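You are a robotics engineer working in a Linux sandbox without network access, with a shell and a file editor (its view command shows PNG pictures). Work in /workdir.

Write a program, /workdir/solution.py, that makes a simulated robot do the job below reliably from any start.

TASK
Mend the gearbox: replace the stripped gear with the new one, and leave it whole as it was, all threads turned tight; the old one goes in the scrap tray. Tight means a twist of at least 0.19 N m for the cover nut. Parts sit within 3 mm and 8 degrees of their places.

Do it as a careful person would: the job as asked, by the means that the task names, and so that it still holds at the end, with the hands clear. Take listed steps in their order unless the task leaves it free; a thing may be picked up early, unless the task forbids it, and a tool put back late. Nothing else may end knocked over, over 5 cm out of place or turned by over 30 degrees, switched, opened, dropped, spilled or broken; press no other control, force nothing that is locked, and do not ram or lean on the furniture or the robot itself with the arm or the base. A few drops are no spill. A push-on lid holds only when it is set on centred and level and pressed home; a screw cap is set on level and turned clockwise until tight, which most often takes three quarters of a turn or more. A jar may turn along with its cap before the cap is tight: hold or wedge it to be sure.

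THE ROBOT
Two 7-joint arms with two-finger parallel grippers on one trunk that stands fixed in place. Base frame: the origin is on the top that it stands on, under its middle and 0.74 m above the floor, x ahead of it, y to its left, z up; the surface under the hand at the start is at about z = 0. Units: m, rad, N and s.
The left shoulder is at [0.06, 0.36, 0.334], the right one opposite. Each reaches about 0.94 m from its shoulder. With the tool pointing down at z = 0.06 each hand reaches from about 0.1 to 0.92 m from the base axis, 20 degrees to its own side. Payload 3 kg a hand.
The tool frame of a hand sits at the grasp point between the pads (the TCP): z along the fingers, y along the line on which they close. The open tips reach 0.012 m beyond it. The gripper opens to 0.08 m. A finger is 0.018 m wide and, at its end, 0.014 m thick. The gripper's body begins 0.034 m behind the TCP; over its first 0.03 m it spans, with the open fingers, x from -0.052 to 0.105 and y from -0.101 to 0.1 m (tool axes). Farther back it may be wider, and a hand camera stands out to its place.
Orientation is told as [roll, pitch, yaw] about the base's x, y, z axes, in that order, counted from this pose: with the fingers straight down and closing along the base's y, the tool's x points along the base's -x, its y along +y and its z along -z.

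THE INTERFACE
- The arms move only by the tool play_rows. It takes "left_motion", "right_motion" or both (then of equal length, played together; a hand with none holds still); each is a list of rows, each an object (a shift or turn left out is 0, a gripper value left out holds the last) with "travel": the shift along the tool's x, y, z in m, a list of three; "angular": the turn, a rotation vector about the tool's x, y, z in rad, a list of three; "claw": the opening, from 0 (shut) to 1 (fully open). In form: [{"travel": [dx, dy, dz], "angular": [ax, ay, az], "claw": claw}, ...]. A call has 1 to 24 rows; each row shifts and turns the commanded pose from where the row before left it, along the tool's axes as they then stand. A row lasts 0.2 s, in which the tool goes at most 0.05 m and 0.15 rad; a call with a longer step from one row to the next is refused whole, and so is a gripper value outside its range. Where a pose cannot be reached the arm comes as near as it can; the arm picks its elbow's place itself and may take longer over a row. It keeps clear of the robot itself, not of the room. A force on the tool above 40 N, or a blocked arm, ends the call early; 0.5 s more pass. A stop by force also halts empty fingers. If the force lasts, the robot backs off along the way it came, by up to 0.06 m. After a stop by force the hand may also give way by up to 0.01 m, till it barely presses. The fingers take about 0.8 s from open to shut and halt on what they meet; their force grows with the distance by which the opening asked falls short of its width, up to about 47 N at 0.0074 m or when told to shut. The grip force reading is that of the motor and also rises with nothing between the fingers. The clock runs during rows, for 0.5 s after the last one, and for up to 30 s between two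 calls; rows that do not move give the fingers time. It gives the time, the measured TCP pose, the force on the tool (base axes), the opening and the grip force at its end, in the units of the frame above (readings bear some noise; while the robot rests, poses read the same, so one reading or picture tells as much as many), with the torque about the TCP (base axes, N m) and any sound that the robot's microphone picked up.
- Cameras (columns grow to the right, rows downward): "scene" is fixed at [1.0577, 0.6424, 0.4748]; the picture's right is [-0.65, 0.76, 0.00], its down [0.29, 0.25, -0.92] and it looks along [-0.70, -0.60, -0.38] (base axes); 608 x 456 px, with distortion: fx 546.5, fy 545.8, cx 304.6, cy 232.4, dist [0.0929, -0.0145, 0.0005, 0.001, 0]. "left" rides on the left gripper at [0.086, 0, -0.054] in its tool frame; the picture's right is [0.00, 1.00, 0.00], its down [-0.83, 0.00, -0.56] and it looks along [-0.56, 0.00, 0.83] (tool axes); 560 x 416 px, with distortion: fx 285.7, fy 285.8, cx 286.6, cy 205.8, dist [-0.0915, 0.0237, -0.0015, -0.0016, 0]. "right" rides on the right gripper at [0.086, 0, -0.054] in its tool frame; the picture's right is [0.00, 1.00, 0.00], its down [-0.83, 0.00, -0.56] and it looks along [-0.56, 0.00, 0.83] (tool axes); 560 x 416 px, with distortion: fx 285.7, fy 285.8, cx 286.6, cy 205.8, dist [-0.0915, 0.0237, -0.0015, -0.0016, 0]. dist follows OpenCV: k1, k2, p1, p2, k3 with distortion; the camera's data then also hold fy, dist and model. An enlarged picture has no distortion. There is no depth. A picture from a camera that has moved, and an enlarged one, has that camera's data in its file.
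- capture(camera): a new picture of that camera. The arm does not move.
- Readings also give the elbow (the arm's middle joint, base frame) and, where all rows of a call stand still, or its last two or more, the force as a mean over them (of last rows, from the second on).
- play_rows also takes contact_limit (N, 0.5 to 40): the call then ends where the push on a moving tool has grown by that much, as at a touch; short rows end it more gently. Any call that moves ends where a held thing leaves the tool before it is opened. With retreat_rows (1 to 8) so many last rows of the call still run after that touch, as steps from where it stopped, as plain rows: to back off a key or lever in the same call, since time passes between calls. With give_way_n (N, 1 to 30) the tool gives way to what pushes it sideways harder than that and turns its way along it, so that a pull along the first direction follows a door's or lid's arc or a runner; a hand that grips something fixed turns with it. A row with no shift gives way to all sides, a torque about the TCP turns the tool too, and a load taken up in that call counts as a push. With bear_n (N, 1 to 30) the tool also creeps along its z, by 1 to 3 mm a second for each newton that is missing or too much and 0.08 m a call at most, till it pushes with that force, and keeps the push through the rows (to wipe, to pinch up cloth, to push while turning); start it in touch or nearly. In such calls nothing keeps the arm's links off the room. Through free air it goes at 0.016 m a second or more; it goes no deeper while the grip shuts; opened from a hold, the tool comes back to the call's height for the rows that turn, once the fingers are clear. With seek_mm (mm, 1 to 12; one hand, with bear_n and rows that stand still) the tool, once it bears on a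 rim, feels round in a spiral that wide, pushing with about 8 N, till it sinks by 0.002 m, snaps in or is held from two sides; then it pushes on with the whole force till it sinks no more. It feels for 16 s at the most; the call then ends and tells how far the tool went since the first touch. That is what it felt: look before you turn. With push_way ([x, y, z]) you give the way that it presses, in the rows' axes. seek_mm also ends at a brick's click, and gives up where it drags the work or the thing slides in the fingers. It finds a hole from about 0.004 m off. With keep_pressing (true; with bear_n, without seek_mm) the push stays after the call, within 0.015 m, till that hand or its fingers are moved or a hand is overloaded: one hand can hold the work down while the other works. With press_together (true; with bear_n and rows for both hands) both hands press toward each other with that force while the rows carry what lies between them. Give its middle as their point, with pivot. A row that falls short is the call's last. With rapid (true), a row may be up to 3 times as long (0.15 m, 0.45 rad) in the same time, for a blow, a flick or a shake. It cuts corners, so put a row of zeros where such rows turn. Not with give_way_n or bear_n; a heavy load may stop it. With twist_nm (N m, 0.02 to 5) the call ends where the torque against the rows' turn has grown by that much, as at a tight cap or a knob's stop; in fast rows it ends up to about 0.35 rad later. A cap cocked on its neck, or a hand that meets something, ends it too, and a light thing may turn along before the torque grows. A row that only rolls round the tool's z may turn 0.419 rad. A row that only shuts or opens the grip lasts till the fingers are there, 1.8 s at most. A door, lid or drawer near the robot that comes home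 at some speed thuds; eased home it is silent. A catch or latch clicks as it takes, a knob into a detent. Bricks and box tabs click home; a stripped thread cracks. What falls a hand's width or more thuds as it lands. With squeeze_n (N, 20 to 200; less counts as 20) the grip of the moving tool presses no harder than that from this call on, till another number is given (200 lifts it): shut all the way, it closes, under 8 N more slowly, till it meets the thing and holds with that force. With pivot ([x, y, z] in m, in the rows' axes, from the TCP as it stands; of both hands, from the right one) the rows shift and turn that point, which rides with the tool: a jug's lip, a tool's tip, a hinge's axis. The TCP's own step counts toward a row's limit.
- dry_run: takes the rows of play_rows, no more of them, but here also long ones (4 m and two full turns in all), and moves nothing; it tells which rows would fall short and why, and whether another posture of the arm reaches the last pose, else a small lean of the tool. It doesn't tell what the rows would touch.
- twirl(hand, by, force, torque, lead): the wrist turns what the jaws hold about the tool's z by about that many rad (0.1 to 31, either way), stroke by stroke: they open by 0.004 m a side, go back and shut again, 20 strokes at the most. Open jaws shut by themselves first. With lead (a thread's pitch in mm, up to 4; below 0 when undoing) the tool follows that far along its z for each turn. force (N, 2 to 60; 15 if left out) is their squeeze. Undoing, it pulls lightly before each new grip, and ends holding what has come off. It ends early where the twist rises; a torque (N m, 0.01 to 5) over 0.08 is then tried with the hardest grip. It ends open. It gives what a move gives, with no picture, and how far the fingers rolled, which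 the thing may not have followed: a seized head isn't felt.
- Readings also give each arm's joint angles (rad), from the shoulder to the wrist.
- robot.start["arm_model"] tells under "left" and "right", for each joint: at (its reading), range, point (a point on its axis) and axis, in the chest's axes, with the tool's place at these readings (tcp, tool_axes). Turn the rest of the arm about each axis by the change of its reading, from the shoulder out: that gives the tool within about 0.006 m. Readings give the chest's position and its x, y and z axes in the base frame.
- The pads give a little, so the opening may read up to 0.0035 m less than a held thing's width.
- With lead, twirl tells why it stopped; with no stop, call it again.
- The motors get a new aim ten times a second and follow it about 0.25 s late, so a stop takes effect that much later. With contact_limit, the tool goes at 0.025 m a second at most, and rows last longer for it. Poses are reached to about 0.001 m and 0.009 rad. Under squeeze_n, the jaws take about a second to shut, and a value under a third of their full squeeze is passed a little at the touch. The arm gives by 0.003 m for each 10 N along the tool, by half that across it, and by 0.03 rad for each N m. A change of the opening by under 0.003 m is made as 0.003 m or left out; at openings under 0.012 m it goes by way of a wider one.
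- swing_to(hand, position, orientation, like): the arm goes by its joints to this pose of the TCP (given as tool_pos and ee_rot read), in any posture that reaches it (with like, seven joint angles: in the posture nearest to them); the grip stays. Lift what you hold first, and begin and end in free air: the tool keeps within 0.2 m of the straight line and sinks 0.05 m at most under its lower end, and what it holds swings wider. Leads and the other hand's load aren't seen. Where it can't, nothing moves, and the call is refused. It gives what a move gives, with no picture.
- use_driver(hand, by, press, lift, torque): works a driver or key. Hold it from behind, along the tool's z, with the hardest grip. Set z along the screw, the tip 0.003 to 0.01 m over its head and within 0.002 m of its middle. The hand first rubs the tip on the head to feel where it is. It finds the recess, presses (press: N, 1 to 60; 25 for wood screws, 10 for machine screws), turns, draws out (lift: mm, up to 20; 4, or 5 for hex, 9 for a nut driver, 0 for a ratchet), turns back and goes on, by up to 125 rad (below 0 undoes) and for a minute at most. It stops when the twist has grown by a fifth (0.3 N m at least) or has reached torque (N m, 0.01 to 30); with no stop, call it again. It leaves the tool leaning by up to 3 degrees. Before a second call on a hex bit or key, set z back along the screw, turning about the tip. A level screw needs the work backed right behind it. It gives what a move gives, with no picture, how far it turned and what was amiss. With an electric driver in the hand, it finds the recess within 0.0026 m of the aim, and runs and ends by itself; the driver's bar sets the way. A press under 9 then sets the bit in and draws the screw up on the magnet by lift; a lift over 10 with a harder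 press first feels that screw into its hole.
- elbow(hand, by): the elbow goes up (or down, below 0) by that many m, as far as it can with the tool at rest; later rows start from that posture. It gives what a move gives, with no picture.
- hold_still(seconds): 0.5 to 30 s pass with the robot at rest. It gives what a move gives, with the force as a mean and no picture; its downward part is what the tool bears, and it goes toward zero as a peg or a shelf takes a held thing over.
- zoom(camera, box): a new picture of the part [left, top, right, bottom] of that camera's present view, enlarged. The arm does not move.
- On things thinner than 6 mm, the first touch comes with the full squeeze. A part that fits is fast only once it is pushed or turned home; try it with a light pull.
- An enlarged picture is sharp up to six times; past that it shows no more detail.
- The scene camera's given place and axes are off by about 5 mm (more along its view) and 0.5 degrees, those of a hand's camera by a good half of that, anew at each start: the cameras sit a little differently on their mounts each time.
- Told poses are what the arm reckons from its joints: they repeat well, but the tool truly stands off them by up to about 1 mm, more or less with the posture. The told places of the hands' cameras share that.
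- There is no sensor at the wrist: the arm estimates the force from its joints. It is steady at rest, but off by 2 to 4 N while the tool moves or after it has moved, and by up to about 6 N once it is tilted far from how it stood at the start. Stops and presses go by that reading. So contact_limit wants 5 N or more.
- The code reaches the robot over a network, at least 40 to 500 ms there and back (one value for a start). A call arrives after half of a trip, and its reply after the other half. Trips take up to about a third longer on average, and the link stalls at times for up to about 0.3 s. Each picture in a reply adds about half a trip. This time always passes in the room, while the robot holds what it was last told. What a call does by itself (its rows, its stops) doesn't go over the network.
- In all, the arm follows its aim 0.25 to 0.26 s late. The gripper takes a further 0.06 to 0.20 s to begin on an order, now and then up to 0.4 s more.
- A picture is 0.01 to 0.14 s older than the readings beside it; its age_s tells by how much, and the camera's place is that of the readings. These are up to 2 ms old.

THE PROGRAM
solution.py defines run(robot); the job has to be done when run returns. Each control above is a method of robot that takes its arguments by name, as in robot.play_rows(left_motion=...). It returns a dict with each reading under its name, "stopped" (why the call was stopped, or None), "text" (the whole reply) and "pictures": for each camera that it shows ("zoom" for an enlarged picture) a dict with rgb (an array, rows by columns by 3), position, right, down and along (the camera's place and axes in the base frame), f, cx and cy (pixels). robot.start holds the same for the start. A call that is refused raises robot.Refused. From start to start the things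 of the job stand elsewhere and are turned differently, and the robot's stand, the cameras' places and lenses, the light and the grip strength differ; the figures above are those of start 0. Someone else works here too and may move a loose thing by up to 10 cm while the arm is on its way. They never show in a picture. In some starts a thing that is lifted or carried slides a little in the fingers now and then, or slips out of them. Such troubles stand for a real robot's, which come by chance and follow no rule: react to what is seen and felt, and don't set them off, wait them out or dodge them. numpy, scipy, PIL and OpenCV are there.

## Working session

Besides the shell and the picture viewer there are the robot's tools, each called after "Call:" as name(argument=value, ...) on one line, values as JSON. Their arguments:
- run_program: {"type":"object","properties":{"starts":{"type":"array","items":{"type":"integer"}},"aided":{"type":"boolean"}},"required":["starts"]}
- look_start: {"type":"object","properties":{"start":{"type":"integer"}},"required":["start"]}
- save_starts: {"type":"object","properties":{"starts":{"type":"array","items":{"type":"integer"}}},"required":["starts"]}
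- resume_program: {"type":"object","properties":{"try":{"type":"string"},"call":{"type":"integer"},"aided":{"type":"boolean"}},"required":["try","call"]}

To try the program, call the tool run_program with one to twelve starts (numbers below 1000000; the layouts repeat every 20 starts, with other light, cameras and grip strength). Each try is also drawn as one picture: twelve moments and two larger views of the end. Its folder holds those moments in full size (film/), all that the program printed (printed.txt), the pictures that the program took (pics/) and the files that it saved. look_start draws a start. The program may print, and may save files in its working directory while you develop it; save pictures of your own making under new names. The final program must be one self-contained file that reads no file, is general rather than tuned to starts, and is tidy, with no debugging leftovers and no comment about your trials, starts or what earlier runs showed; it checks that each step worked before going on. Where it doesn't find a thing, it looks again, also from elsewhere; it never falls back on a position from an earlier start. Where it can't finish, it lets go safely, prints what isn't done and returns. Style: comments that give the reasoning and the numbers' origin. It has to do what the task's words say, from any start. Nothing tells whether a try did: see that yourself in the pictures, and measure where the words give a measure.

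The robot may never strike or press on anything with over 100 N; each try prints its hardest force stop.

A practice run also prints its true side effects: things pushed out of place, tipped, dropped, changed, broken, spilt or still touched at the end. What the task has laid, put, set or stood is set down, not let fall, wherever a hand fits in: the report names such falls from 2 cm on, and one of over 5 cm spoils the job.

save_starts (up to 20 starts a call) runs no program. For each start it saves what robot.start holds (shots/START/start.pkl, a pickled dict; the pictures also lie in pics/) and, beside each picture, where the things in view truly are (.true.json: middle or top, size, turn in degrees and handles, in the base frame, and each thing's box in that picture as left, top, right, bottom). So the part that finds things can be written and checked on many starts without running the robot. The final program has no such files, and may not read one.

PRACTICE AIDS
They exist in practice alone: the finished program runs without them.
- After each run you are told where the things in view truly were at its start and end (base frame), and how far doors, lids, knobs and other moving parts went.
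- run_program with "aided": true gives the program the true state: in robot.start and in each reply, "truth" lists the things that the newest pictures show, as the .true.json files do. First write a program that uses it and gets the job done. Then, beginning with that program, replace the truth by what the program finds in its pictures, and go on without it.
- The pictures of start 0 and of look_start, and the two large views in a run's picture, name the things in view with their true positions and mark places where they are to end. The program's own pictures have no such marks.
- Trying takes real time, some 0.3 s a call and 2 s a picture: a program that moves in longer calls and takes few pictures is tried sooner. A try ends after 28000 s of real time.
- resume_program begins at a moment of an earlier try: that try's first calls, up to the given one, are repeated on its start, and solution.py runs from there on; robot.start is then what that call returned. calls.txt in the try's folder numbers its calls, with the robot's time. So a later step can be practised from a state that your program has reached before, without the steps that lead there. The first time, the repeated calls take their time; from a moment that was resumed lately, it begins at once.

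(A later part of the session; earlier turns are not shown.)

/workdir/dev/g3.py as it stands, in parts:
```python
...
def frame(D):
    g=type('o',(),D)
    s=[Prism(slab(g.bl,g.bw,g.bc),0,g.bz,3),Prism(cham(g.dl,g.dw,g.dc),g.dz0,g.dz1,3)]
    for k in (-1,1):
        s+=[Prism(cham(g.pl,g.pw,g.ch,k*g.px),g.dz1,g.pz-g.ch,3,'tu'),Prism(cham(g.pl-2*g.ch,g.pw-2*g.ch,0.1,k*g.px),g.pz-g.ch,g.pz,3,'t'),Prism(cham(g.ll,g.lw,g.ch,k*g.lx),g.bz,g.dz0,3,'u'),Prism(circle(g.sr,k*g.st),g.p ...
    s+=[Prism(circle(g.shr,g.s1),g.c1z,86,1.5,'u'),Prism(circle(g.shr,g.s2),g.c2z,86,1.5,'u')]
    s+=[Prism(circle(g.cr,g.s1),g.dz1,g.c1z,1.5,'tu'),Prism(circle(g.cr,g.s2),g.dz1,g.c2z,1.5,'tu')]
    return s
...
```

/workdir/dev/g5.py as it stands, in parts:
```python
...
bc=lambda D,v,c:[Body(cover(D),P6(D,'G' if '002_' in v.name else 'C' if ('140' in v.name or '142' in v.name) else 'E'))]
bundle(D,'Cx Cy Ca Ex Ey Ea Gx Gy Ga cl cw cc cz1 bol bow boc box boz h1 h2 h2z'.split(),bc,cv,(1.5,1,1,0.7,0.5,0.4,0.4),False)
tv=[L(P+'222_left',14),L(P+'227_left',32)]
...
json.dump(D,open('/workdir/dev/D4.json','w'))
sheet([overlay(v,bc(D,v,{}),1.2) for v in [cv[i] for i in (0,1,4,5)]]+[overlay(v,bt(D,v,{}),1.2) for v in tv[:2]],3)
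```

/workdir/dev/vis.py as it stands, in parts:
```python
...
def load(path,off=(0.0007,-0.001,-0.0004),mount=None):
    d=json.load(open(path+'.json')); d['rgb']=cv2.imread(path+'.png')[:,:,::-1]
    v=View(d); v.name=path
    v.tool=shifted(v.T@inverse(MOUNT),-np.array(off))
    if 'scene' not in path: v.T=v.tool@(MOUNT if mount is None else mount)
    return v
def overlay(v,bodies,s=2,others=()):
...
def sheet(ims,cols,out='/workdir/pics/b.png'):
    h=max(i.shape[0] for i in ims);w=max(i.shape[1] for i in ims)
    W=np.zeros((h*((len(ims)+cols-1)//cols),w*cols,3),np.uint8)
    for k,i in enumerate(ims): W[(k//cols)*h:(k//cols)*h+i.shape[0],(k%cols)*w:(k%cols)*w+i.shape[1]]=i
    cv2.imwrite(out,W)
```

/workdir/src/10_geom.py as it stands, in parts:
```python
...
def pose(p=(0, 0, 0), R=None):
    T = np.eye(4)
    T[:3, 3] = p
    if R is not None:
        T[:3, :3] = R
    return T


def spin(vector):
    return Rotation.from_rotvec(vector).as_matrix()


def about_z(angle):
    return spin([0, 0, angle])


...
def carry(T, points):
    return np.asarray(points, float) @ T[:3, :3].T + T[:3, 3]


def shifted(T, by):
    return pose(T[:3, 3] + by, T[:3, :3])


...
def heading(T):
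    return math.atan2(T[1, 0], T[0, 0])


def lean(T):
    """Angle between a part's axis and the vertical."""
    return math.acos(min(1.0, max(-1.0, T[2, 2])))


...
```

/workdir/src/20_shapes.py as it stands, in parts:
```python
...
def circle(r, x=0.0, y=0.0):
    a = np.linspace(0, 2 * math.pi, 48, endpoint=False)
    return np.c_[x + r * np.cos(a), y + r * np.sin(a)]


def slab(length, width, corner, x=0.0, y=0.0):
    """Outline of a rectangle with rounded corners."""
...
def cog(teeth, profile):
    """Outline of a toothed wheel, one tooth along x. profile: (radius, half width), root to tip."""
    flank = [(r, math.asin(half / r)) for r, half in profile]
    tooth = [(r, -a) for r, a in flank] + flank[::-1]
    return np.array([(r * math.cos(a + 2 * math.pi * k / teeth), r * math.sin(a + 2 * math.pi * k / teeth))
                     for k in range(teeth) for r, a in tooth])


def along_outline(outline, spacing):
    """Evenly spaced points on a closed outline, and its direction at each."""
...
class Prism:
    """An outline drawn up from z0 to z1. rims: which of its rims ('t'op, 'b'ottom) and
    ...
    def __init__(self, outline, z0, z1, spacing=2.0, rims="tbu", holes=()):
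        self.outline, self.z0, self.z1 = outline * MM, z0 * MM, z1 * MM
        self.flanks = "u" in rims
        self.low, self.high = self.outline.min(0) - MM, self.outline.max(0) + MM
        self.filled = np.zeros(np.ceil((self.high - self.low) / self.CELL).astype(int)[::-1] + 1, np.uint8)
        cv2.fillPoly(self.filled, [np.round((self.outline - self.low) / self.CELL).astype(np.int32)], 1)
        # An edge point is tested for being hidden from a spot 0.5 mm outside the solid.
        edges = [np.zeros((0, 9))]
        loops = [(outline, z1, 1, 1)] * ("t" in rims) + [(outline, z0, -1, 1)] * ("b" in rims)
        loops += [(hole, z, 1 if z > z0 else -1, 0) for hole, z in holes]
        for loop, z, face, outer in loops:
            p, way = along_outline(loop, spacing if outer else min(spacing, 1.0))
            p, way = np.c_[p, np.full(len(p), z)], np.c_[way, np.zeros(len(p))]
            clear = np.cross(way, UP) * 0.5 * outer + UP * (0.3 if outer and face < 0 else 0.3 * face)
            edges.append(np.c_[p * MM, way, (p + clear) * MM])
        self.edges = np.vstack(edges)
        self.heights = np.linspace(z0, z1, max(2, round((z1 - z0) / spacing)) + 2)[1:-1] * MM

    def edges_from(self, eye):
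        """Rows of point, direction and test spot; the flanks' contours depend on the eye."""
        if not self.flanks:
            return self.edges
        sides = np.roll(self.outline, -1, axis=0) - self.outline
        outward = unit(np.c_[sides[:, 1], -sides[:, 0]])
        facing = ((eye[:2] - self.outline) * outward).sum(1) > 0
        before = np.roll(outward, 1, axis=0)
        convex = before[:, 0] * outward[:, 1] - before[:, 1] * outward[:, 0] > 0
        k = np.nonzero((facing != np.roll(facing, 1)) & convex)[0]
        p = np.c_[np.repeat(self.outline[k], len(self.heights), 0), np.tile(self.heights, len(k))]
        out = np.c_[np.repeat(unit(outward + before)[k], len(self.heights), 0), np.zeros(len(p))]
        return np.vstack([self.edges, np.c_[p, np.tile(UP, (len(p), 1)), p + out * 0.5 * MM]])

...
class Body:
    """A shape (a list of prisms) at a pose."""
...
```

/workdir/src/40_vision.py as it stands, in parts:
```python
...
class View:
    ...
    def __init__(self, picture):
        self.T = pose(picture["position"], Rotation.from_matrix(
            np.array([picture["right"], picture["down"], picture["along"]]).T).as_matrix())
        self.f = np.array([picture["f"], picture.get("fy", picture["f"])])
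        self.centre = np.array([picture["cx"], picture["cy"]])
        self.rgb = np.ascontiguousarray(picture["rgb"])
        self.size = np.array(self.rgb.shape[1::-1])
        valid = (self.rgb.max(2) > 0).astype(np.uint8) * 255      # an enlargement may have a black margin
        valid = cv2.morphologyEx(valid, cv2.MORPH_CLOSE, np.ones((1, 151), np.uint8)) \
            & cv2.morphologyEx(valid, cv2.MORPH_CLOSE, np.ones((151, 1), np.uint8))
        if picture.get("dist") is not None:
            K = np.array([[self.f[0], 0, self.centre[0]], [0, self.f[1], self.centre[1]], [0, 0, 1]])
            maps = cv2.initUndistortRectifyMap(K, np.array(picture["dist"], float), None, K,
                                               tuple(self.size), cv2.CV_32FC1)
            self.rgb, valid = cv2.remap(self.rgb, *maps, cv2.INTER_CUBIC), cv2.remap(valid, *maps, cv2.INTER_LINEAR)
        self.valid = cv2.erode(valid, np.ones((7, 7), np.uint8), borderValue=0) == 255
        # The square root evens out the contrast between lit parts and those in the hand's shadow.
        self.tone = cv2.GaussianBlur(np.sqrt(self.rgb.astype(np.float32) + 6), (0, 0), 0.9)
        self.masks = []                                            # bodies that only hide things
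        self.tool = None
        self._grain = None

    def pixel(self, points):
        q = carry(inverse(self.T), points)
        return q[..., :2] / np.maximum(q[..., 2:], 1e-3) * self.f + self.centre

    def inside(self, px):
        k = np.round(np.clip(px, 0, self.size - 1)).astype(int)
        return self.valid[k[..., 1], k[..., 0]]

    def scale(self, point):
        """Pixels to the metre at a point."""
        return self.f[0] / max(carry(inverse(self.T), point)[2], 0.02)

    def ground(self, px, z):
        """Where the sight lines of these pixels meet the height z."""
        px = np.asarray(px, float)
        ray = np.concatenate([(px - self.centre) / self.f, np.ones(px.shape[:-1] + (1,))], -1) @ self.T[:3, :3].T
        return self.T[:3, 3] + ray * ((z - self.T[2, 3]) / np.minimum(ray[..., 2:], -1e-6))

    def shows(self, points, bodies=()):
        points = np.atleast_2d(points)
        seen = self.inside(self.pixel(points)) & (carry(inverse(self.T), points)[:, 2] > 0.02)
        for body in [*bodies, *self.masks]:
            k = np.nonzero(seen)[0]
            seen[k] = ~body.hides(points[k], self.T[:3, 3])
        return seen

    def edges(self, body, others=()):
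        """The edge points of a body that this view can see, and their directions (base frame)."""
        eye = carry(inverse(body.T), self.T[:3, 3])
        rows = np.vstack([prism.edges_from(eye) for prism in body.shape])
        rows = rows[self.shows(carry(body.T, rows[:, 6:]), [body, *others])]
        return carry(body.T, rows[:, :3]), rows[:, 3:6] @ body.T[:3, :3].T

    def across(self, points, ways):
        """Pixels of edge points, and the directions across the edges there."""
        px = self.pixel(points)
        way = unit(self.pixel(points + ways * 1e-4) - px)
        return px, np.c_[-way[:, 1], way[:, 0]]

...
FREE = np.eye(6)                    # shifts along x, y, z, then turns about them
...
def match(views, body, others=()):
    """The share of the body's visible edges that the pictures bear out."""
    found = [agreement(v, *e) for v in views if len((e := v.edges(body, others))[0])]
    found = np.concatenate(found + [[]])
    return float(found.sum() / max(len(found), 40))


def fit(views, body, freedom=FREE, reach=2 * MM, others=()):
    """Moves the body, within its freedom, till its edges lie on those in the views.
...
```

View /workdir/pics/b.png

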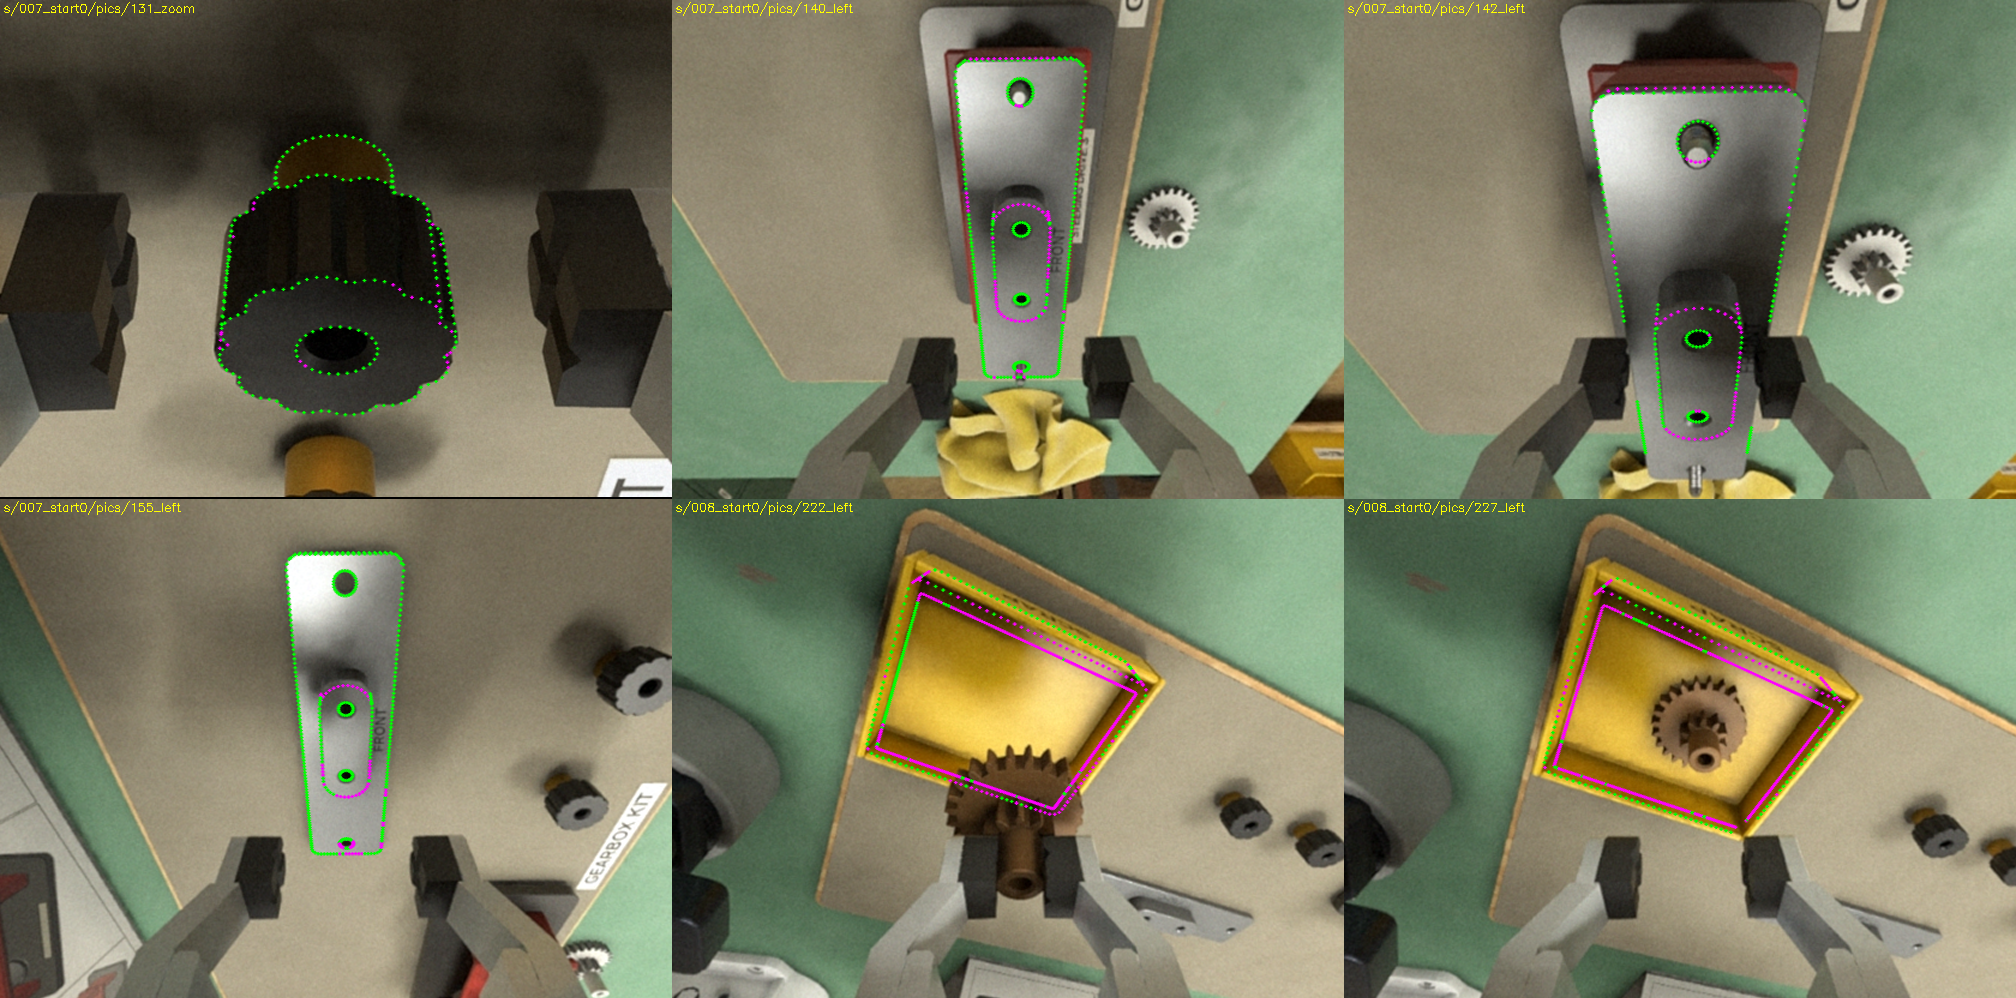

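```bash
cd /workdir && sed -i "s/^bundle(D,'Cx Cy Ca Ex/cv=[v for v in cv if len(v.edges(bc(D,v,{})[0])[0])>20]; print([v.name[-12:] for v in cv])\nbundle(D,'Cx Cy Ca Ex/; s/(0,1,4,5)/(0,1,-2,-1)/" dev/g5.py && python3 dev/g5.py
```

```text
['ics/140_left', 'ics/142_left', 'ics/155_left', 'ics/007_left', 'ics/009_left', 'ics/011_left', 'ics/018_left']
Cx=590.76, Cy=114.48, Ca=0.15, Ex=369.21, Ey=-0.07, Ea=0.03, Gx=590.28(±0.12), Gy=113.54, Ga=0.24, cl=167.92(±0.15), cw=43.75, cc=5.00(±0.19), cz1=4.85, bol=59.94(±0.38), bow=22.21, boc=7.08(±0.40), box=-8.31(±0.17), boz=18.30, h1=4.47, h2=3.14(±0.71), h2z=18.00(±0.71)
Tx=161.58(±0.11), Ty=126.11(±0.20), Ta=-0.02, tl=114.58(±0.34), tw=95.00(±0.28), tz=26.10(±0.36), tt=2.55
```

View /workdir/pics/b.png

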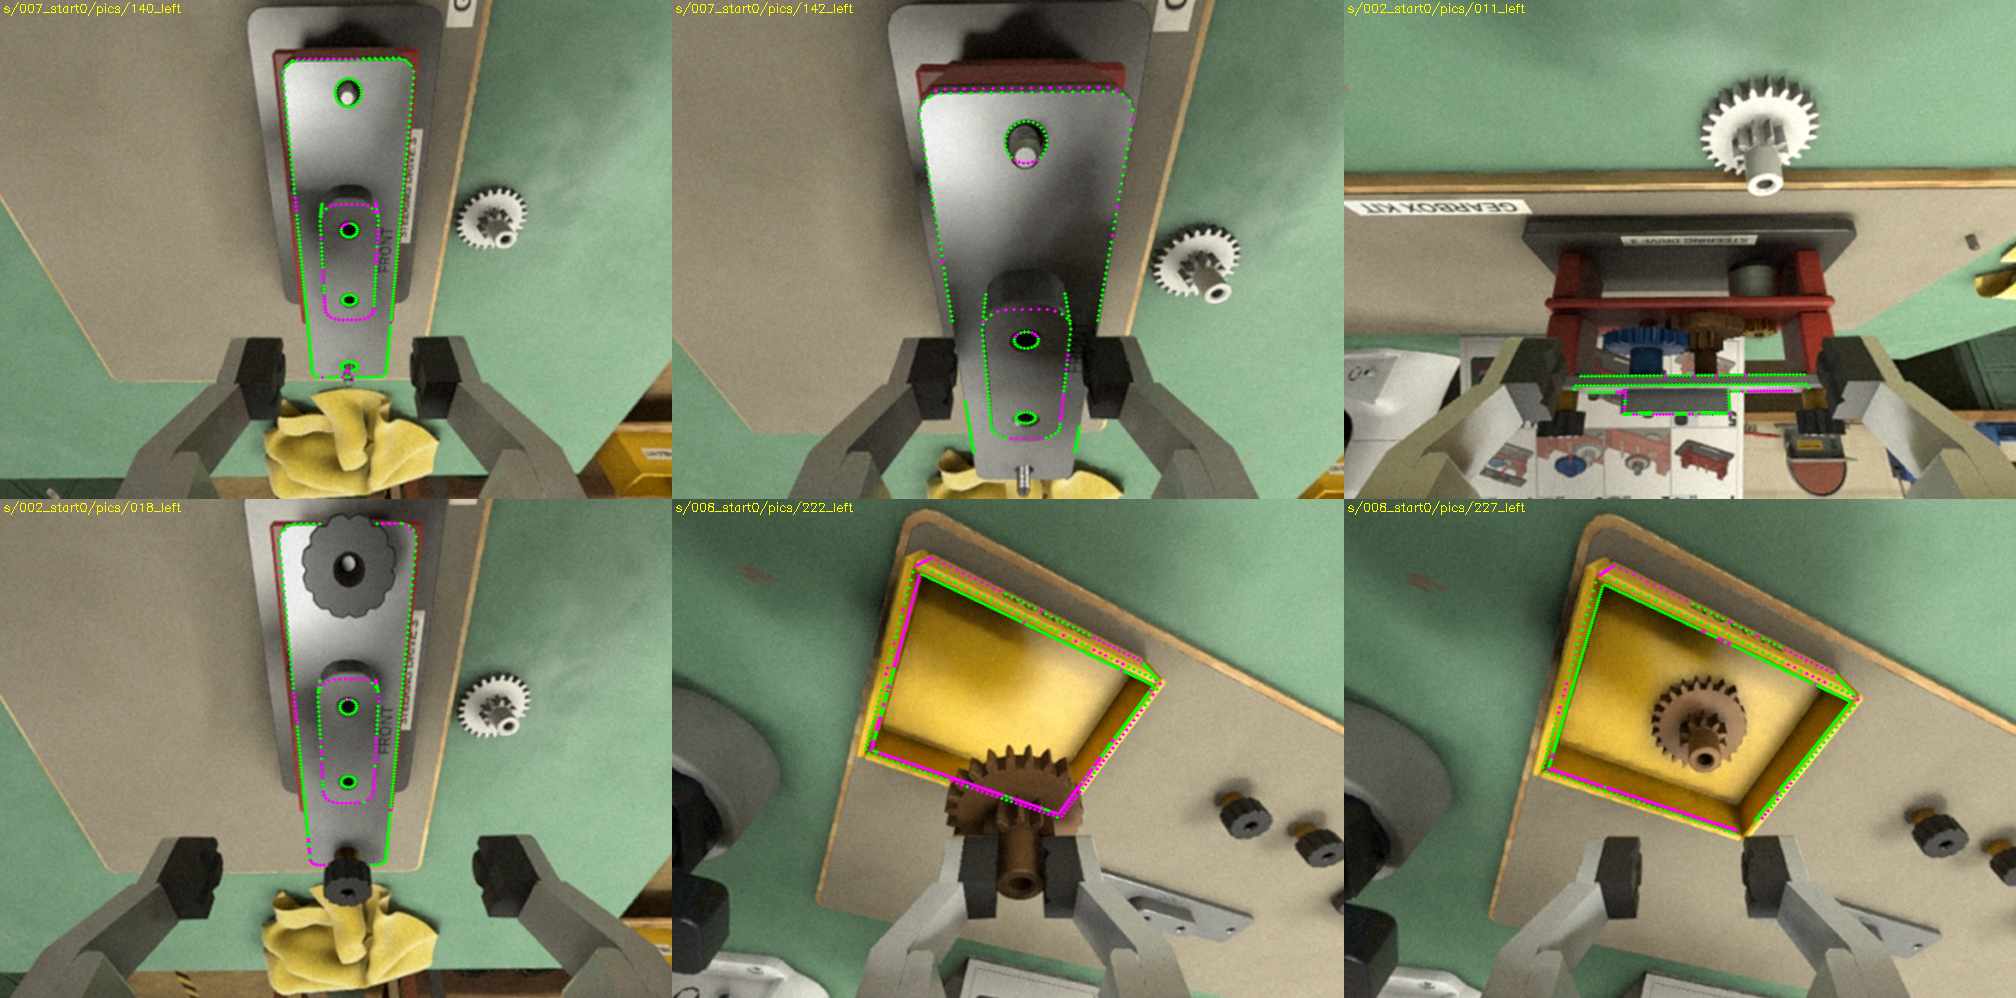

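```bash
cd /workdir && head -12 runs/008_start0/calls.txt | cut -c1-250; cat runs/008_start0/pics/169_zoom.json; cat > dev/c1.py <<'E'
exec(open('/workdir/dev/vis.py').read())
def hsv(v,P,r=1):
    u=v.pixel(np.array(P)); 
    if not v.inside(u): return None
    x,y=np.round(u).astype(int); c=np.median(v.rgb[y-r:y+r+1,x-r:x+r+1].reshape(-1,3),0).astype(np.float32)/255
    h=cv2.cvtColor(c[None,None],cv2.COLOR_RGB2HSV)[0,0]; return '%3d %.2f %.2f'%tuple(h)
for n in range(20):
    t={x['name']:x for x in json.load(open(f'shots/{n}/pics/000_scene.true.json'))['things']}
    v=load(f'shots/{n}/pics/000_left',off=(0,0,0)); F=np.array(t['gearbox frame']['centre'])*[1,1,0]
    g=np.array(t['new gear']['centre']) if 'new gear' in t else None
    print(n,'board',hsv(v,F+[-0.1,-0.1,0.011],3),'| mat',hsv(v,F+[-0.05,0.2,0],3),'| red',hsv(v,F+[-0.074,0.022,0.075]),'| cover',hsv(v,F+[0.04,0,0.102]),'| nut',hsv(v,F+[-0.074,0.008,0.126]),'| white',hsv(v,g+[-0.016,0,-0.009]) if g is not None else None,'| blue',hsv(v,F+[-0.027,0.018,0.078]))
E
python3 dev/c1.py
```

```text
1 3.1 s play_rows
2 6.0 s play_rows
3 7.7 s play_rows
4 9.0 s play_rows
5 10.9 s play_rows
6 13.9 s play_rows
7 15.2 s play_rows
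8 16.0 s play_rows
9 19.0 s play_rows
10 20.8 s play_rows
11 23.8 s play_rows
12 25.3 s play_rows
{"position": [0.5868, 0.185, 0.2242], "right": [1.0, -0.0038, -0.0017], "down": [-0.0022, -0.8268, 0.5624], "along": [-0.0035, -0.5624, -0.8268], "f": 515.9, "cx": 282.0, "cy": 273.0, "age_s": 0.052}0 board  40 0.24 0.45 | mat 121 0.19 0.68 | red  10 0.74 0.47 | cover  42 0.04 0.64 | nut  51 0.07 0.41 | white  51 0.07 0.84 | blue 212 0.72 0.27
1 board  41 0.26 0.60 | mat 112 0.19 0.84 | red   9 0.79 0.33 | cover  50 0.06 0.83 | nut  59 0.13 0.25 | white  40 0.15 0.65 | blue 212 0.70 0.28
2 board None | mat 111 0.22 0.65 | red  10 0.78 0.38 | cover  55 0.09 0.56 | nut None | white  45 0.12 0.80 | blue 211 0.75 0.25
3 board  32 0.31 0.51 | mat  98 0.21 0.61 | red   8 0.78 0.44 | cover  23 0.12 0.64 | nut  32 0.21 0.21 | white  33 0.16 0.85 | blue 213 0.72 0.24
4 board  33 0.37 0.56 | mat  88 0.26 0.72 | red   9 0.83 0.40 | cover  37 0.21 0.63 | nut  37 0.19 0.67 | white  37 0.22 0.82 | blue 223 0.38 0.25
5 board  37 0.31 0.44 | mat  99 0.25 0.64 | red   8 0.77 0.49 | cover  41 0.15 0.58 | nut  50 0.15 0.34 | white  39 0.17 0.83 | blue 210 0.67 0.30
6 board  38 0.34 0.40 | mat  98 0.27 0.62 | red   8 0.81 0.42 | cover  39 0.18 0.53 | nut  49 0.19 0.25 | white  38 0.20 0.73 | blue 211 0.68 0.29
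7 board  38 0.33 0.46 | mat  96 0.25 0.68 | red  10 0.77 0.47 | cover  38 0.16 0.60 | nut  35 0.19 0.31 | white  15 0.60 0.43 | blue 211 0.72 0.28
8 board  35 0.22 0.53 | mat 129 0.19 0.65 | red   8 0.74 0.47 | cover  19 0.02 0.57 | nut  29 0.07 0.32 | white  32 0.07 0.70 | blue 215 0.71 0.35
9 board  34 0.27 0.55 | mat 108 0.19 0.66 | red   9 0.74 0.49 | cover  29 0.09 0.60 | nut  29 0.13 0.30 | white  31 0.14 0.80 | blue 214 0.73 0.27
10 board None | mat  84 0.25 0.61 | red   9 0.82 0.44 | cover  26 0.21 0.59 | nut None | white  30 0.23 0.79 | blue 212 0.70 0.26
11 board None | mat 100 0.22 0.71 | red None | cover  37 0.15 0.62 | nut None | white  35 0.17 0.84 | blue 212 0.67 0.31
12 board  35 0.34 0.54 | mat  91 0.24 0.65 | red   9 0.78 0.52 | cover  34 0.17 0.60 | nut  31 0.19 0.35 | white  34 0.20 0.80 | blue 211 0.70 0.26
13 board  39 0.26 0.75 | mat 105 0.21 0.76 | red  10 0.77 0.57 | cover  39 0.10 0.81 | nut  38 0.14 0.40 | white  48 0.11 0.93 | blue 211 0.71 0.31
14 board None | mat  91 0.27 0.64 | red None | cover  35 0.21 0.57 | nut None | white None | blue 210 0.67 0.29
15 board  38 0.34 0.51 | mat  97 0.24 0.74 | red   9 0.76 0.50 | cover  41 0.15 0.68 | nut  36 0.17 0.41 | white  41 0.16 0.90 | blue 211 0.68 0.30
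16 board  38 0.30 0.50 | mat 103 0.24 0.71 | red  10 0.78 0.52 | cover  48 0.14 0.60 | nut  38 0.13 0.32 | white  45 0.15 0.88 | blue 209 0.68 0.32
17 board  41 0.30 0.51 | mat 102 0.23 0.71 | red  10 0.74 0.59 | cover  48 0.10 0.61 | nut  49 0.22 0.20 | white  42 0.16 0.84 | blue 211 0.61 0.31
18 board  37 0.32 0.42 | mat  98 0.24 0.63 | red  10 0.78 0.45 | cover  37 0.15 0.55 | nut  29 0.20 0.20 | white  35 0.18 0.64 | blue 216 0.16 0.25
19 board  38 0.23 0.43 | mat 125 0.19 0.62 | red   9 0.73 0.44 | cover  39 0.04 0.58 | nut  59 0.05 0.33 | white  51 0.06 0.49 | blue 212 0.74 0.27
```

```bash
cd /workdir && cat > src/30_parts.py <<'E'
# --------------------------------------------------------------------------------------
# The kit. Sizes come from close-up pictures of it. The frame's x points to the motor's end.
# --------------------------------------------------------------------------------------

TABLE, BOARD = 0.0, 11 * MM                 # heights of the mat and of the kit's board on it
STUDS = (-74.1, 74.1)                       # places along the frame
OUTPUT_SHAFT, MIDDLE_SHAFT, MOTOR_SHAFT = -27.0, 9.35, 44.0
PINION = cog(10, [(7.74, 1.45), (9.4, 1.29), (10.4, 1.06), (11.67, 0.45)])
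MIDDLE_WHEEL = cog(24, [(21.66, 1.45), (23.4, 1.37), (24.5, 1.08), (25.72, 0.41)])
OUTPUT_WHEEL = cog(26, [(23.61, 1.38), (25.4, 1.29), (26.5, 1.03), (27.67, 0.40)])
KNOB = cog(12, [(11.45, 2.9), (12.05, 2.1), (12.45, 1.0)])

FRAME = [Prism(slab(200, 100, 10), 0, 10, 3), Prism(slab(168.3, 64.5, 1), 44.9, 46.4, 3),
         Prism(circle(6, MIDDLE_SHAFT), 46.4, 49.3, 1.5, "tu"), Prism(circle(6, OUTPUT_SHAFT), 46.4, 58.5, 1.5, "tu"),
         Prism(circle(2.95, MIDDLE_SHAFT), 49.3, 88, 1.5, "u"), Prism(circle(2.95, OUTPUT_SHAFT), 58.5, 88, 1.5, "u"),
         Prism(circle(11, MOTOR_SHAFT), 49, 57.5, rims="")]
for stud in STUDS:
    FRAME += [Prism(slab(15.5, 43.6, 2, stud), 10, 44.9, 3, "u"), Prism(slab(20, 43.9, 2, stud), 46.4, 82.7, 3, "tu"),
              Prism(slab(16, 39.9, 0.1, stud), 82.7, 84.7, 3, "t"), Prism(circle(3, stud), 84.7, 98, 1.5, "u")]
COVER = [Prism(slab(168, 43.8, 5), 0, 5, 2, "tb", [(circle(4.45, x), 5) for x in STUDS]),
         Prism(slab(59.5, 22.2, 8, -8.6), 5, 18.3, 3, "tu", [(circle(3.15, x), 18) for x in (OUTPUT_SHAFT, MIDDLE_SHAFT)])]
NUT = [Prism(circle(7.35), 0, 10.8, 1, "bu"), Prism(KNOB, 10.8, 23.8, 1, "tbu", [(circle(4.3), 23.8)])]
MIDDLE_GEAR = [Prism(MIDDLE_WHEEL, 0, 7.6, 1), Prism(circle(11), 7.6, 18, rims=""),
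               Prism(circle(7.15), 18, 33.4, 1, "tu", [(circle(3.3), 33.4)])]
OUTPUT_GEAR = [Prism(OUTPUT_WHEEL, 0, 7.7, 1), Prism(circle(10.5), 7.7, 23.9, 1, "tu", [(circle(3.35), 23.9)])]
TRAY = [Prism(slab(118, 98, 2), 0, 26, 3, "tbu", [(slab(111, 91, 1), 26)])]
MOTOR_PINION = [Prism(PINION, 49, 57.5, 0.8, "t")]
MIDDLE_PINION = [Prism(PINION, 7.6, 18, 0.8, "t")]

# Seats: where the foot of each part sits in the frame.
NUT_SEATS = [pose([x * MM, 0, 91 * MM]) for x in STUDS]
COVER_SEAT = pose([0, 0, 85 * MM])
OUTPUT_SEAT = pose([OUTPUT_SHAFT * MM, 0, 59.5 * MM])
MIDDLE_SEAT = pose([MIDDLE_SHAFT * MM, 0, 50 * MM])


def plain(prism, x=0.0, z=0.0):
    """The prism with its teeth or lobes evened out, as it looks from afar; moved by x and z."""
    outline, radii = prism.outline / MM, np.linalg.norm(prism.outline, axis=1) / MM
    if radii.min() > 0.8 * radii.max() and len(radii) > 60:
        outline = circle(radii.mean())
    return Prism(outline + [x, 0], prism.z0 / MM + z, prism.z1 / MM + z, 3, prism.rims,
                 [(hole + [x, 0], height + z) for hole, height in prism.holes])


GEARBOX = FRAME + [plain(p, 0, 85) for p in COVER] + [plain(p, x, 91) for p in NUT for x in STUDS] \
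    + [plain(p, OUTPUT_SHAFT, 59.5) for p in OUTPUT_GEAR[:1]] + [plain(p, MIDDLE_SHAFT, 50) for p in MIDDLE_GEAR[:1]]

# Colours, as the shares of red, green and blue.
GREY, RED, BLUE = (0.333, 0.333, 0.333), (0.6, 0.235, 0.165), (0.17, 0.32, 0.51)
BROWN, YELLOW = (0.47, 0.325, 0.205), (0.47, 0.39, 0.14)


def leaning(*degrees):
    """Orientations of a round part whose axis leans by these angles, to any side."""
    return [about_z(side) @ spin([0, math.radians(d), 0]) for d in degrees
            for side in np.linspace(0, 2 * math.pi, 1 + round(16 * math.sin(math.radians(d)) ** 0.6), endpoint=False)]


def turned(span, step, roll=0.0):
    return [about_z(math.radians(a)) @ spin([roll, 0, 0]) for a in np.arange(0, span, step)]


class Part(Body):
    """A thing of the job. teeth: how often it repeats round its axis; rests: the ways in which
    it may lie; grip: where the TCP takes it, and how wide it is there."""

    def __init__(self, name, shape, colour, rests, teeth=0, grip=(0, 0, 0), width=0.0):
        super().__init__(shape, None)
        self.name, self.colour, self.rests, self.teeth = name, np.array(colour), rests, teeth
        self.grip, self.width = np.array(grip) * MM, width * MM
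        self.sketch = [plain(prism) for prism in shape]
        self.corners = np.vstack([np.c_[ring, np.full(len(ring), z)] for p in shape
                                  for ring in [along_outline(p.outline, 4 * MM)[0]] for z in (p.z0, p.z1)])
        self.middle = np.array([0, 0, self.corners[:, 2].max() / 2])
        self.radius = np.linalg.norm(self.corners - self.middle, axis=1).max()

    def centre(self):
        return carry(self.T, self.middle)


# The TCP's height on each part leaves 2 mm or more between the fingertips and what is below
# them. Upside down, a gear leans on its hub at the angle given here.
def nut(name):
    return Part(name, NUT, GREY, leaning(0, 90, 180), 12, (0, 0, 19), 24.6)


def middle_gear(name, colour):
    return Part(name, MIDDLE_GEAR, colour, leaning(0, 18, 126), 24, (0, 0, 32.5), 14.0)


def output_gear():
    return Part("output gear", OUTPUT_GEAR, BLUE, leaning(0, 18, 136, 180), 26, (0, 0, 22.5), 20.5)


def cover():
    # It is held by its boss, over its centre of mass, so that it hangs level.
    return Part("cover", COVER, GREY, turned(360, 5) + turned(180, 5, math.pi), 0, (-4, 0, 20), 21.9)


def hand_shape(opening):
    """The fingers and the gripper's body, as prisms along the tool's x (see HAND_AXES)."""
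    w = opening / MM / 2
    finger = np.array([(-2.5, 13), (15, 13), (17, -8), (42, -36), (42, -45), (8, -45), (8, -22), (-2.5, -11)])
    return [Prism((finger + [w, 0]) * [side, 1], -11, 11, rims="") for side in (1, -1)] \
        + [Prism(slab(202, 37, 1, 0, -51.5), -52, 31, rims="")]


HAND_AXES = pose(R=[[0, 0, 1], [1, 0, 0], [0, 1, 0]])


E
python3 - <<'E'
import re
p='/workdir/src/20_shapes.py'; s=open(p).read()
s=s.replace('''        self.flanks = "u" in rims\n''','''        self.rims, self.holes = rims, holes\n''').replace('if not self.flanks:','if "u" not in self.rims:')
open(p,'w').write(s)
E
cat > src/45_find.py <<'E'
# --------------------------------------------------------------------------------------
# Finding: colour says where to look, the edges say whether the part is there
# --------------------------------------------------------------------------------------

CELL = 3 * MM
BENCH = np.stack(np.meshgrid(np.arange(0.05, 1.0, CELL), np.arange(-0.2, 0.55, CELL), indexing="ij"), -1)


def likeness(rgb, colour):
    """How near each pixel comes to a colour, from 0 to 1. Strong colours vary more than grey does."""
    shares = (rgb + 1.0) / (rgb + 1.0).sum(-1, keepdims=True)
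    return np.exp(-((shares - colour) ** 2).sum(-1) / (0.035 + 0.25 * np.linalg.norm(colour - GREY)) ** 2)


def on_bench(view, image, height, others=()):
    """An image laid out on the level BENCH grid at that height, and where the view shows the grid."""
    points = np.dstack([BENCH, np.full(BENCH.shape[:2], height)])
    seen = view.shows(points.reshape(-1, 3), others).reshape(BENCH.shape[:2])
    return cv2.remap(image.astype(np.float32), view.pixel(points).astype(np.float32), None, cv2.INTER_LINEAR), seen


def colour_spots(view, part, height, others, count):
    """The places at that height that stand out most in the part's colour."""
    found, seen = on_bench(view, likeness(view.colours(), part.colour), height, others)
    size = min(part.radius, 0.05) / CELL
    peaks = cv2.GaussianBlur(found * seen, (0, 0), 0.5 * size) - cv2.GaussianBlur(found * seen, (0, 0), 1.5 * size)
    spots = []
    while len(spots) < count and peaks.max() > 0.02:
        best = BENCH.reshape(-1, 2)[peaks.argmax()]
        spots.append(np.r_[best, height])
        peaks[np.linalg.norm(BENCH - best, axis=2) < size * CELL] = 0
    return spots


def edge_ways(view, blur):
    """Per pixel, the doubled angle of the edge there as a complex number of length 0 to 1.
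    Clutter of all directions cancels out in it."""
    tone = cv2.GaussianBlur(view.tone, (0, 0), blur)
    slope = (cv2.Sobel(tone, cv2.CV_32F, 1, 0) + 1j * cv2.Sobel(tone, cv2.CV_32F, 0, 1)) * blur / 8
    square, power = (slope ** 2).sum(2), (np.abs(slope) ** 2).sum(2)
    return square / (power + 0.15 ** 2) * view.valid


def slide(view, ways, body, span, others=()):
    """Shifts the body, level and by up to span, to where its edges run like the picture's.
    Returns how well they do there."""
    points, directions = view.edges(body, others)
    if len(points) < 25:
        return 0.0
    px, normals = view.across(points, directions)
    middle = points.mean(0)
    reach = span * view.scale(middle)
    steps = np.linspace(-reach, reach, 2 * math.ceil(min(reach / 1.5, 14)) + 1)
    shifts = np.stack(np.meshgrid(steps, steps), -1).reshape(-1, 2)
    k = np.clip(np.round(px + shifts[:, None]).astype(int), 0, view.size - 1)
    merit = (ways[k[..., 1], k[..., 0]] @ (normals[:, 0] - 1j * normals[:, 1]) ** 2).real / (len(px) + 20)
    body.T = shifted(body.T, view.ground(view.pixel(middle) + shifts[merit.argmax()], middle[2]) - middle)
    return merit.max()


def refine(views, part, T, freedom, reach, others):
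    """The part's best pose near T, and its match. Teeth and lobes are tried in four phases."""
    tries = []
    for k in range(4 if part.teeth else 1):
        body = Body(part.shape, T @ pose(R=about_z(k * math.pi / 2 / part.teeth if k else 0.0)))
        tries.append((fit(views, body, freedom, reach, others), body.T))
    return max(tries, key=lambda t: t[0])


def has_colour(view, part, T, others):
    """Whether a good part of what the view shows of the part at T has the part's colour."""
    body = Body(part.shape, T)
    inner = carry(T, part.corners * [0.7, 0.7, 1])
    inner = inner[view.shows(inner, others)]
    k = np.round(view.pixel(inner)).astype(int)
    return len(k) > 0 and np.percentile(likeness(view.colours()[k[:, 1], k[:, 0]], part.colour), 70) > 0.25


def find(view, part, spots, floor, others):
    """Tries every way in which the part may rest on that floor at these spots.
    Returns the best match and its pose."""
    tries, ways = [], None
    for spot in spots:
        ways = edge_ways(view, max(1.0, 1.3 * MM * view.scale(spot))) if ways is None else ways
        for R in part.rests:
            height = floor - ((part.corners - part.middle) @ R.T)[:, 2].min()
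            body = Body(part.sketch, pose(view.ground(view.pixel(spot), height) - R @ part.middle, R))
            tries.append((slide(view, ways, body, 0.45 * part.radius + 4 * MM, others), body))
    found = [(0.0, None)]
    for merit, body in sorted(tries, key=lambda t: -t[0])[:5]:
        fit([view], body, FREE, 4 * MM, others)
        score, T = refine([view], part, body.T, FREE, 2.5 * MM, others)
        if has_colour(view, part, T, others):
            found.append((score, T))
    return max(found, key=lambda f: f[0])


def tooth_phase(views, shape, T, teeth, others):
    """The pose of a pinion that stands at T and is turned by an unknown angle, and its match."""
    tries = []
    for angle in np.linspace(0, 2 * math.pi / teeth, 6, endpoint=False):
        body = Body(shape, T @ pose(R=about_z(angle)))
        tries.append((fit(views, body, FREE[:, [5]], 1.2 * MM, others), body.T))
    return max(tries, key=lambda t: t[0])


E
python3 - <<'E'
p='/workdir/src/40_vision.py'; s=open(p).read()
s=s.replace('''        self.tool = None
        self._grain = None
''','''        self.cast = np.ones(3)                                     # how the camera renders grey

    def colours(self):
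        return cv2.GaussianBlur(self.rgb, (0, 0), 1) / self.cast
''')
open(p,'w').write(s)
E
cat > dev/t1.py <<'E'
exec(open('/workdir/dev/vis.py').read())
import time
ims=[]
for n in map(int,sys.argv[2:]):
    t={x['name']:x for x in json.load(open(f'shots/{n}/pics/000_scene.true.json'))['things']}
    v=load(f'shots/{n}/pics/000_'+sys.argv[1],off=(0,0,0))
    if sys.argv[1]!='scene': v.masks=[Body(hand_shape(0.08),v.tool@HAND_AXES)]
    box=Part('gearbox',GEARBOX,RED,turned(360,5)); t0=time.time()
    s,box.T=find(v,box,colour_spots(v,box,0.06,[],1),BOARD,[])
    if box.T is None: print(n,'no box'); continue
    px=np.round(v.pixel(carry(box.T,[[x*MM,y*MM,0.09] for x in (-55,-45,35,45,55) for y in (-12,0,12)]))).astype(int).clip(0,v.size-1)
    c=np.median(v.rgb[px[:,1],px[:,0]],0); v.cast=c/c.mean(); t1=time.time()
    g=middle_gear('new',GREY); sp=colour_spots(v,g,0.012,[box],5)
    s2,g.T=find(v,g,sp,0.005,[box]); t2=time.time()
    tg=t.get('new gear',{})
    print(n,'box %.2f'%s,(box.T[:3,3]-np.array(t['gearbox frame']['centre'])+[0,0,0.051])/MM,'%.1f'%math.degrees(heading(box.T)),'%.1fs'%(t1-t0),v.cast,'| gear %.2f'%s2,None if g.T is None else ((g.centre()-tg.get('centre',0))/MM,round(math.degrees(lean(g.T))),tg.get('tilt')),'rank',int(np.argmin([np.linalg.norm(p-tg.get('centre',0)) for p in sp])),'%.1fs'%(t2-t1))
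    ims.append(overlay(v,[box]+[g]*(g.T is not None),1))
sheet(ims,4)
E
python3 dev/t1.py left $(seq 0 19)
```

```text
0 no box
1 no boxTraceback (most recent call last):
  File "/workdir/dev/t1.py", line 16, in <module>
    print(n,'box %.2f'%s,(box.T[:3,3]-np.array(t['gearbox frame']['centre'])+[0,0,0.051])/MM,'%.1f'%math.degrees(heading(box.T)),'%.1fs'%(t1-t0),v.cast,'| gear %.2f'%s2,None if g.T is None else ((g.centre()-tg.get('centre',0))/MM,round(math.degrees(lean(g.T))),tg.get('tilt')),'rank',int(np.argmin([np.linalg.norm(p-tg.get('centre',0)) for p in sp])),'%.1fs'%(t2-t1))
                                                                                                                                                                                                                                                                                                ~~~~~~~~~^^^^^^^^^^^^^^^^^^^^^^^^^^^^^^^^^^^^^^^^^^^^^^^^^^^^
    return _wrapfunc(a, 'argmin', axis=axis, out=out, **kwds)
    return _wrapit(obj, method, *args, **kwds)
    result = getattr(arr, method)(*args, **kwds)
ValueError: attempt to get argmin of an empty sequence
```

```bash
cd /workdir && python3 - <<'E'
p='/workdir/src/45_find.py'; s=open(p).read()
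a=s.index('def has_colour'); b=s.index('def find(')
s=s[:a]+'''def has_colour(view, part, T):
    """Whether the picture has enough of the part's colour where the part would be at T."""
    within = np.zeros(view.valid.shape, np.uint8)
    cv2.fillConvexPoly(within, cv2.convexHull(view.pixel(carry(T, part.corners)).clip(-2000, 2000).astype(np.int32)), 1)
    alike = likeness(view.colours()[(within > 0) & view.valid], part.colour) > 0.3
    return alike.sum() > part.coloured * len(alike)


'''+s[b:]
s=s.replace('has_colour(view, part, T, others)','has_colour(view, part, T)')
open(p,'w').write(s)
p='/workdir/src/30_parts.py'; s=open(p).read()
s=s.replace('width=0.0):','width=0.0, coloured=0.25):').replace('''        self.grip, self.width = np.array(grip) * MM, width * MM''','''        self.grip, self.width, self.coloured = np.array(grip) * MM, width * MM, coloured''')
s=s.replace('''grip: where the TCP takes it, and how wide it is there."""''','''grip: where the TCP takes it; width: how wide it is there; coloured: the least
    share of its picture that has its colour."""''')
s=s.replace('''def hand_shape''','''def gearbox():
    # From above, the cover and the base plate leave only strips of the red frame in sight.
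    return Part("gearbox", GEARBOX, RED, turned(360, 5), coloured=0.03)


def tray():
    return Part("scrap tray", TRAY, YELLOW, turned(180, 5))


def hand_shape''')
open(p,'w').write(s)
E
sed -i "s/box=Part('gearbox',GEARBOX,RED,turned(360,5))/box=gearbox()/; s/for p in sp\]))/for p in sp]+[9]))/" dev/t1.py; python3 dev/t1.py left $(seq 0 19)
```

```text
0 box 0.44 [-17.8224   0.0645   0.0535] -179.7 3.4s [1.0103 1.0165 0.9731] | gear 0.28 (array([  4.9308,  -0.9673, -20.8642]), 148, 0) rank 0 1.6s
1 box 0.39 [-17.2577 -11.577  -13.0656] 178.8 3.5s [1.0264 1.0171 0.9565] | gear 0.31 (array([ -9.6402, -10.6007,  -8.9114]), 123, 13) rank 0 1.5s
2 box 0.34 [-15.8438  39.9504   0.2752] -0.9 3.2s [1.7547 0.7642 0.4811] | gear 0.00 None rank 0 0.1s
3 box 0.52 [-2.3306  0.4178 -0.5724] 1.6 3.5s [1.0719 0.9869 0.9412] | gear 0.30 (array([ 11.137,  -4.666, -30.89 ]), 131, 0) rank 0 1.7s
4 box 0.41 [-18.9364  -9.2449  -5.4508] -179.8 4.0s [1.1011 1.0154 0.8835] | gear 0.33 (array([ -0.7438, -12.8661,  -8.4989]), 6, 0) rank 0 1.6s
5 box 0.43 [-7.1481 -4.5788 -0.8933] 0.6 3.9s [1.0634 1.0211 0.9155] | gear 0.34 (array([  3.2186, -11.1631, -22.0447]), 135, 16) rank 1 1.6s
6 box 0.39 [-27.1749  -2.9588   6.0298] -179.9 3.9s [1.098  1.0115 0.8905] | gear 0.26 (array([ -3.4776,   1.8055, -14.3632]), 129, 0) rank 0 1.9s
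7 box 0.40 [-16.4874   2.8263   2.9476] 179.8 3.4s [1.0895 1.0128 0.8977] | gear 0.58 (array([ 6.3732, 10.1478, -2.0286]), 119, 0) rank 0 1.4s
8 box 0.46 [-13.3808  -3.5564   1.5557] -0.0 3.5s [1.0158 1.0023 0.9819] | gear 0.25 (array([ 14.4464,  -8.9594, -19.4867]), 128, 0) rank 0 1.8s
9 box 0.38 [-37.4201  30.2498 -11.5759] 0.6 4.1s [1.6573 0.8182 0.5245] | gear 0.00 None rank 1 1.4s
10 box 0.41 [-9.1834 38.7112 -1.2273] -1.3 3.7s [1.8971 0.6838 0.4191] | gear 0.00 None rank 0 0.2s
11 box 0.43 [-1.2749 -1.1705  2.6911] 0.8 3.4s [1.0742 1.0051 0.9207] | gear 0.65 (array([ 8.3699, -8.6731, -6.0572]), 136, 0) rank 0 1.9s
12 box 0.43 [-18.4189  -0.2419  -1.8687] 179.7 3.6s [1.0915 1.007  0.9014] | gear 0.33 (array([-8.841 , -0.0601, -5.9793]), 24, 21) rank 0 1.6s
13 box 0.40 [ -3.7551 -13.0757 -18.1984] 179.9 4.2s [1.0428 1.012  0.9452] | gear 0.28 (array([  8.6188,  -9.601 , -19.4557]), 124, 0) rank 0 1.9s
14 box 0.37 [-20.1965  44.9199   2.8909] -179.7 3.8s [1.8182 0.7576 0.4242] | gear 0.00 None rank 0 0.3s
15 box 0.38 [-12.6303   2.2193   0.9359] -179.5 3.8s [1.0755 1.0126 0.9119] | gear 0.34 (array([10.3254, -6.5926, -5.1424]), 4, 0) rank 0 2.3s
16 box 0.40 [-16.3651  -1.3609   1.7576] -180.0 4.4s [1.0668 1.0167 0.9165] | gear 0.20 (array([ 5.2756, -0.0674,  0.0111]), 112, 18) rank 0 1.7s
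17 box 0.40 [-24.4763   1.6405  -0.3014] -179.9 3.9s [1.0731 1.0261 0.9008] | gear 0.31 (array([  5.975 ,  -2.1736, -26.7761]), 147, 16) rank 1 2.4s
18 box 0.40 [-24.8365   6.5209   6.5019] -179.8 3.9s [1.0698 1.01   0.9202] | gear 0.24 (array([ 6.8275,  1.3289, -4.4688]), 26, 0) rank 0 1.6s
19 box 0.43 [-24.8531   2.188    4.3161] 178.7 3.7s [1.007 1.014 0.979] | gear 0.29 (array([  0.4943, -29.0459, -13.7346]), 128, 0) rank 0 2.1s
```

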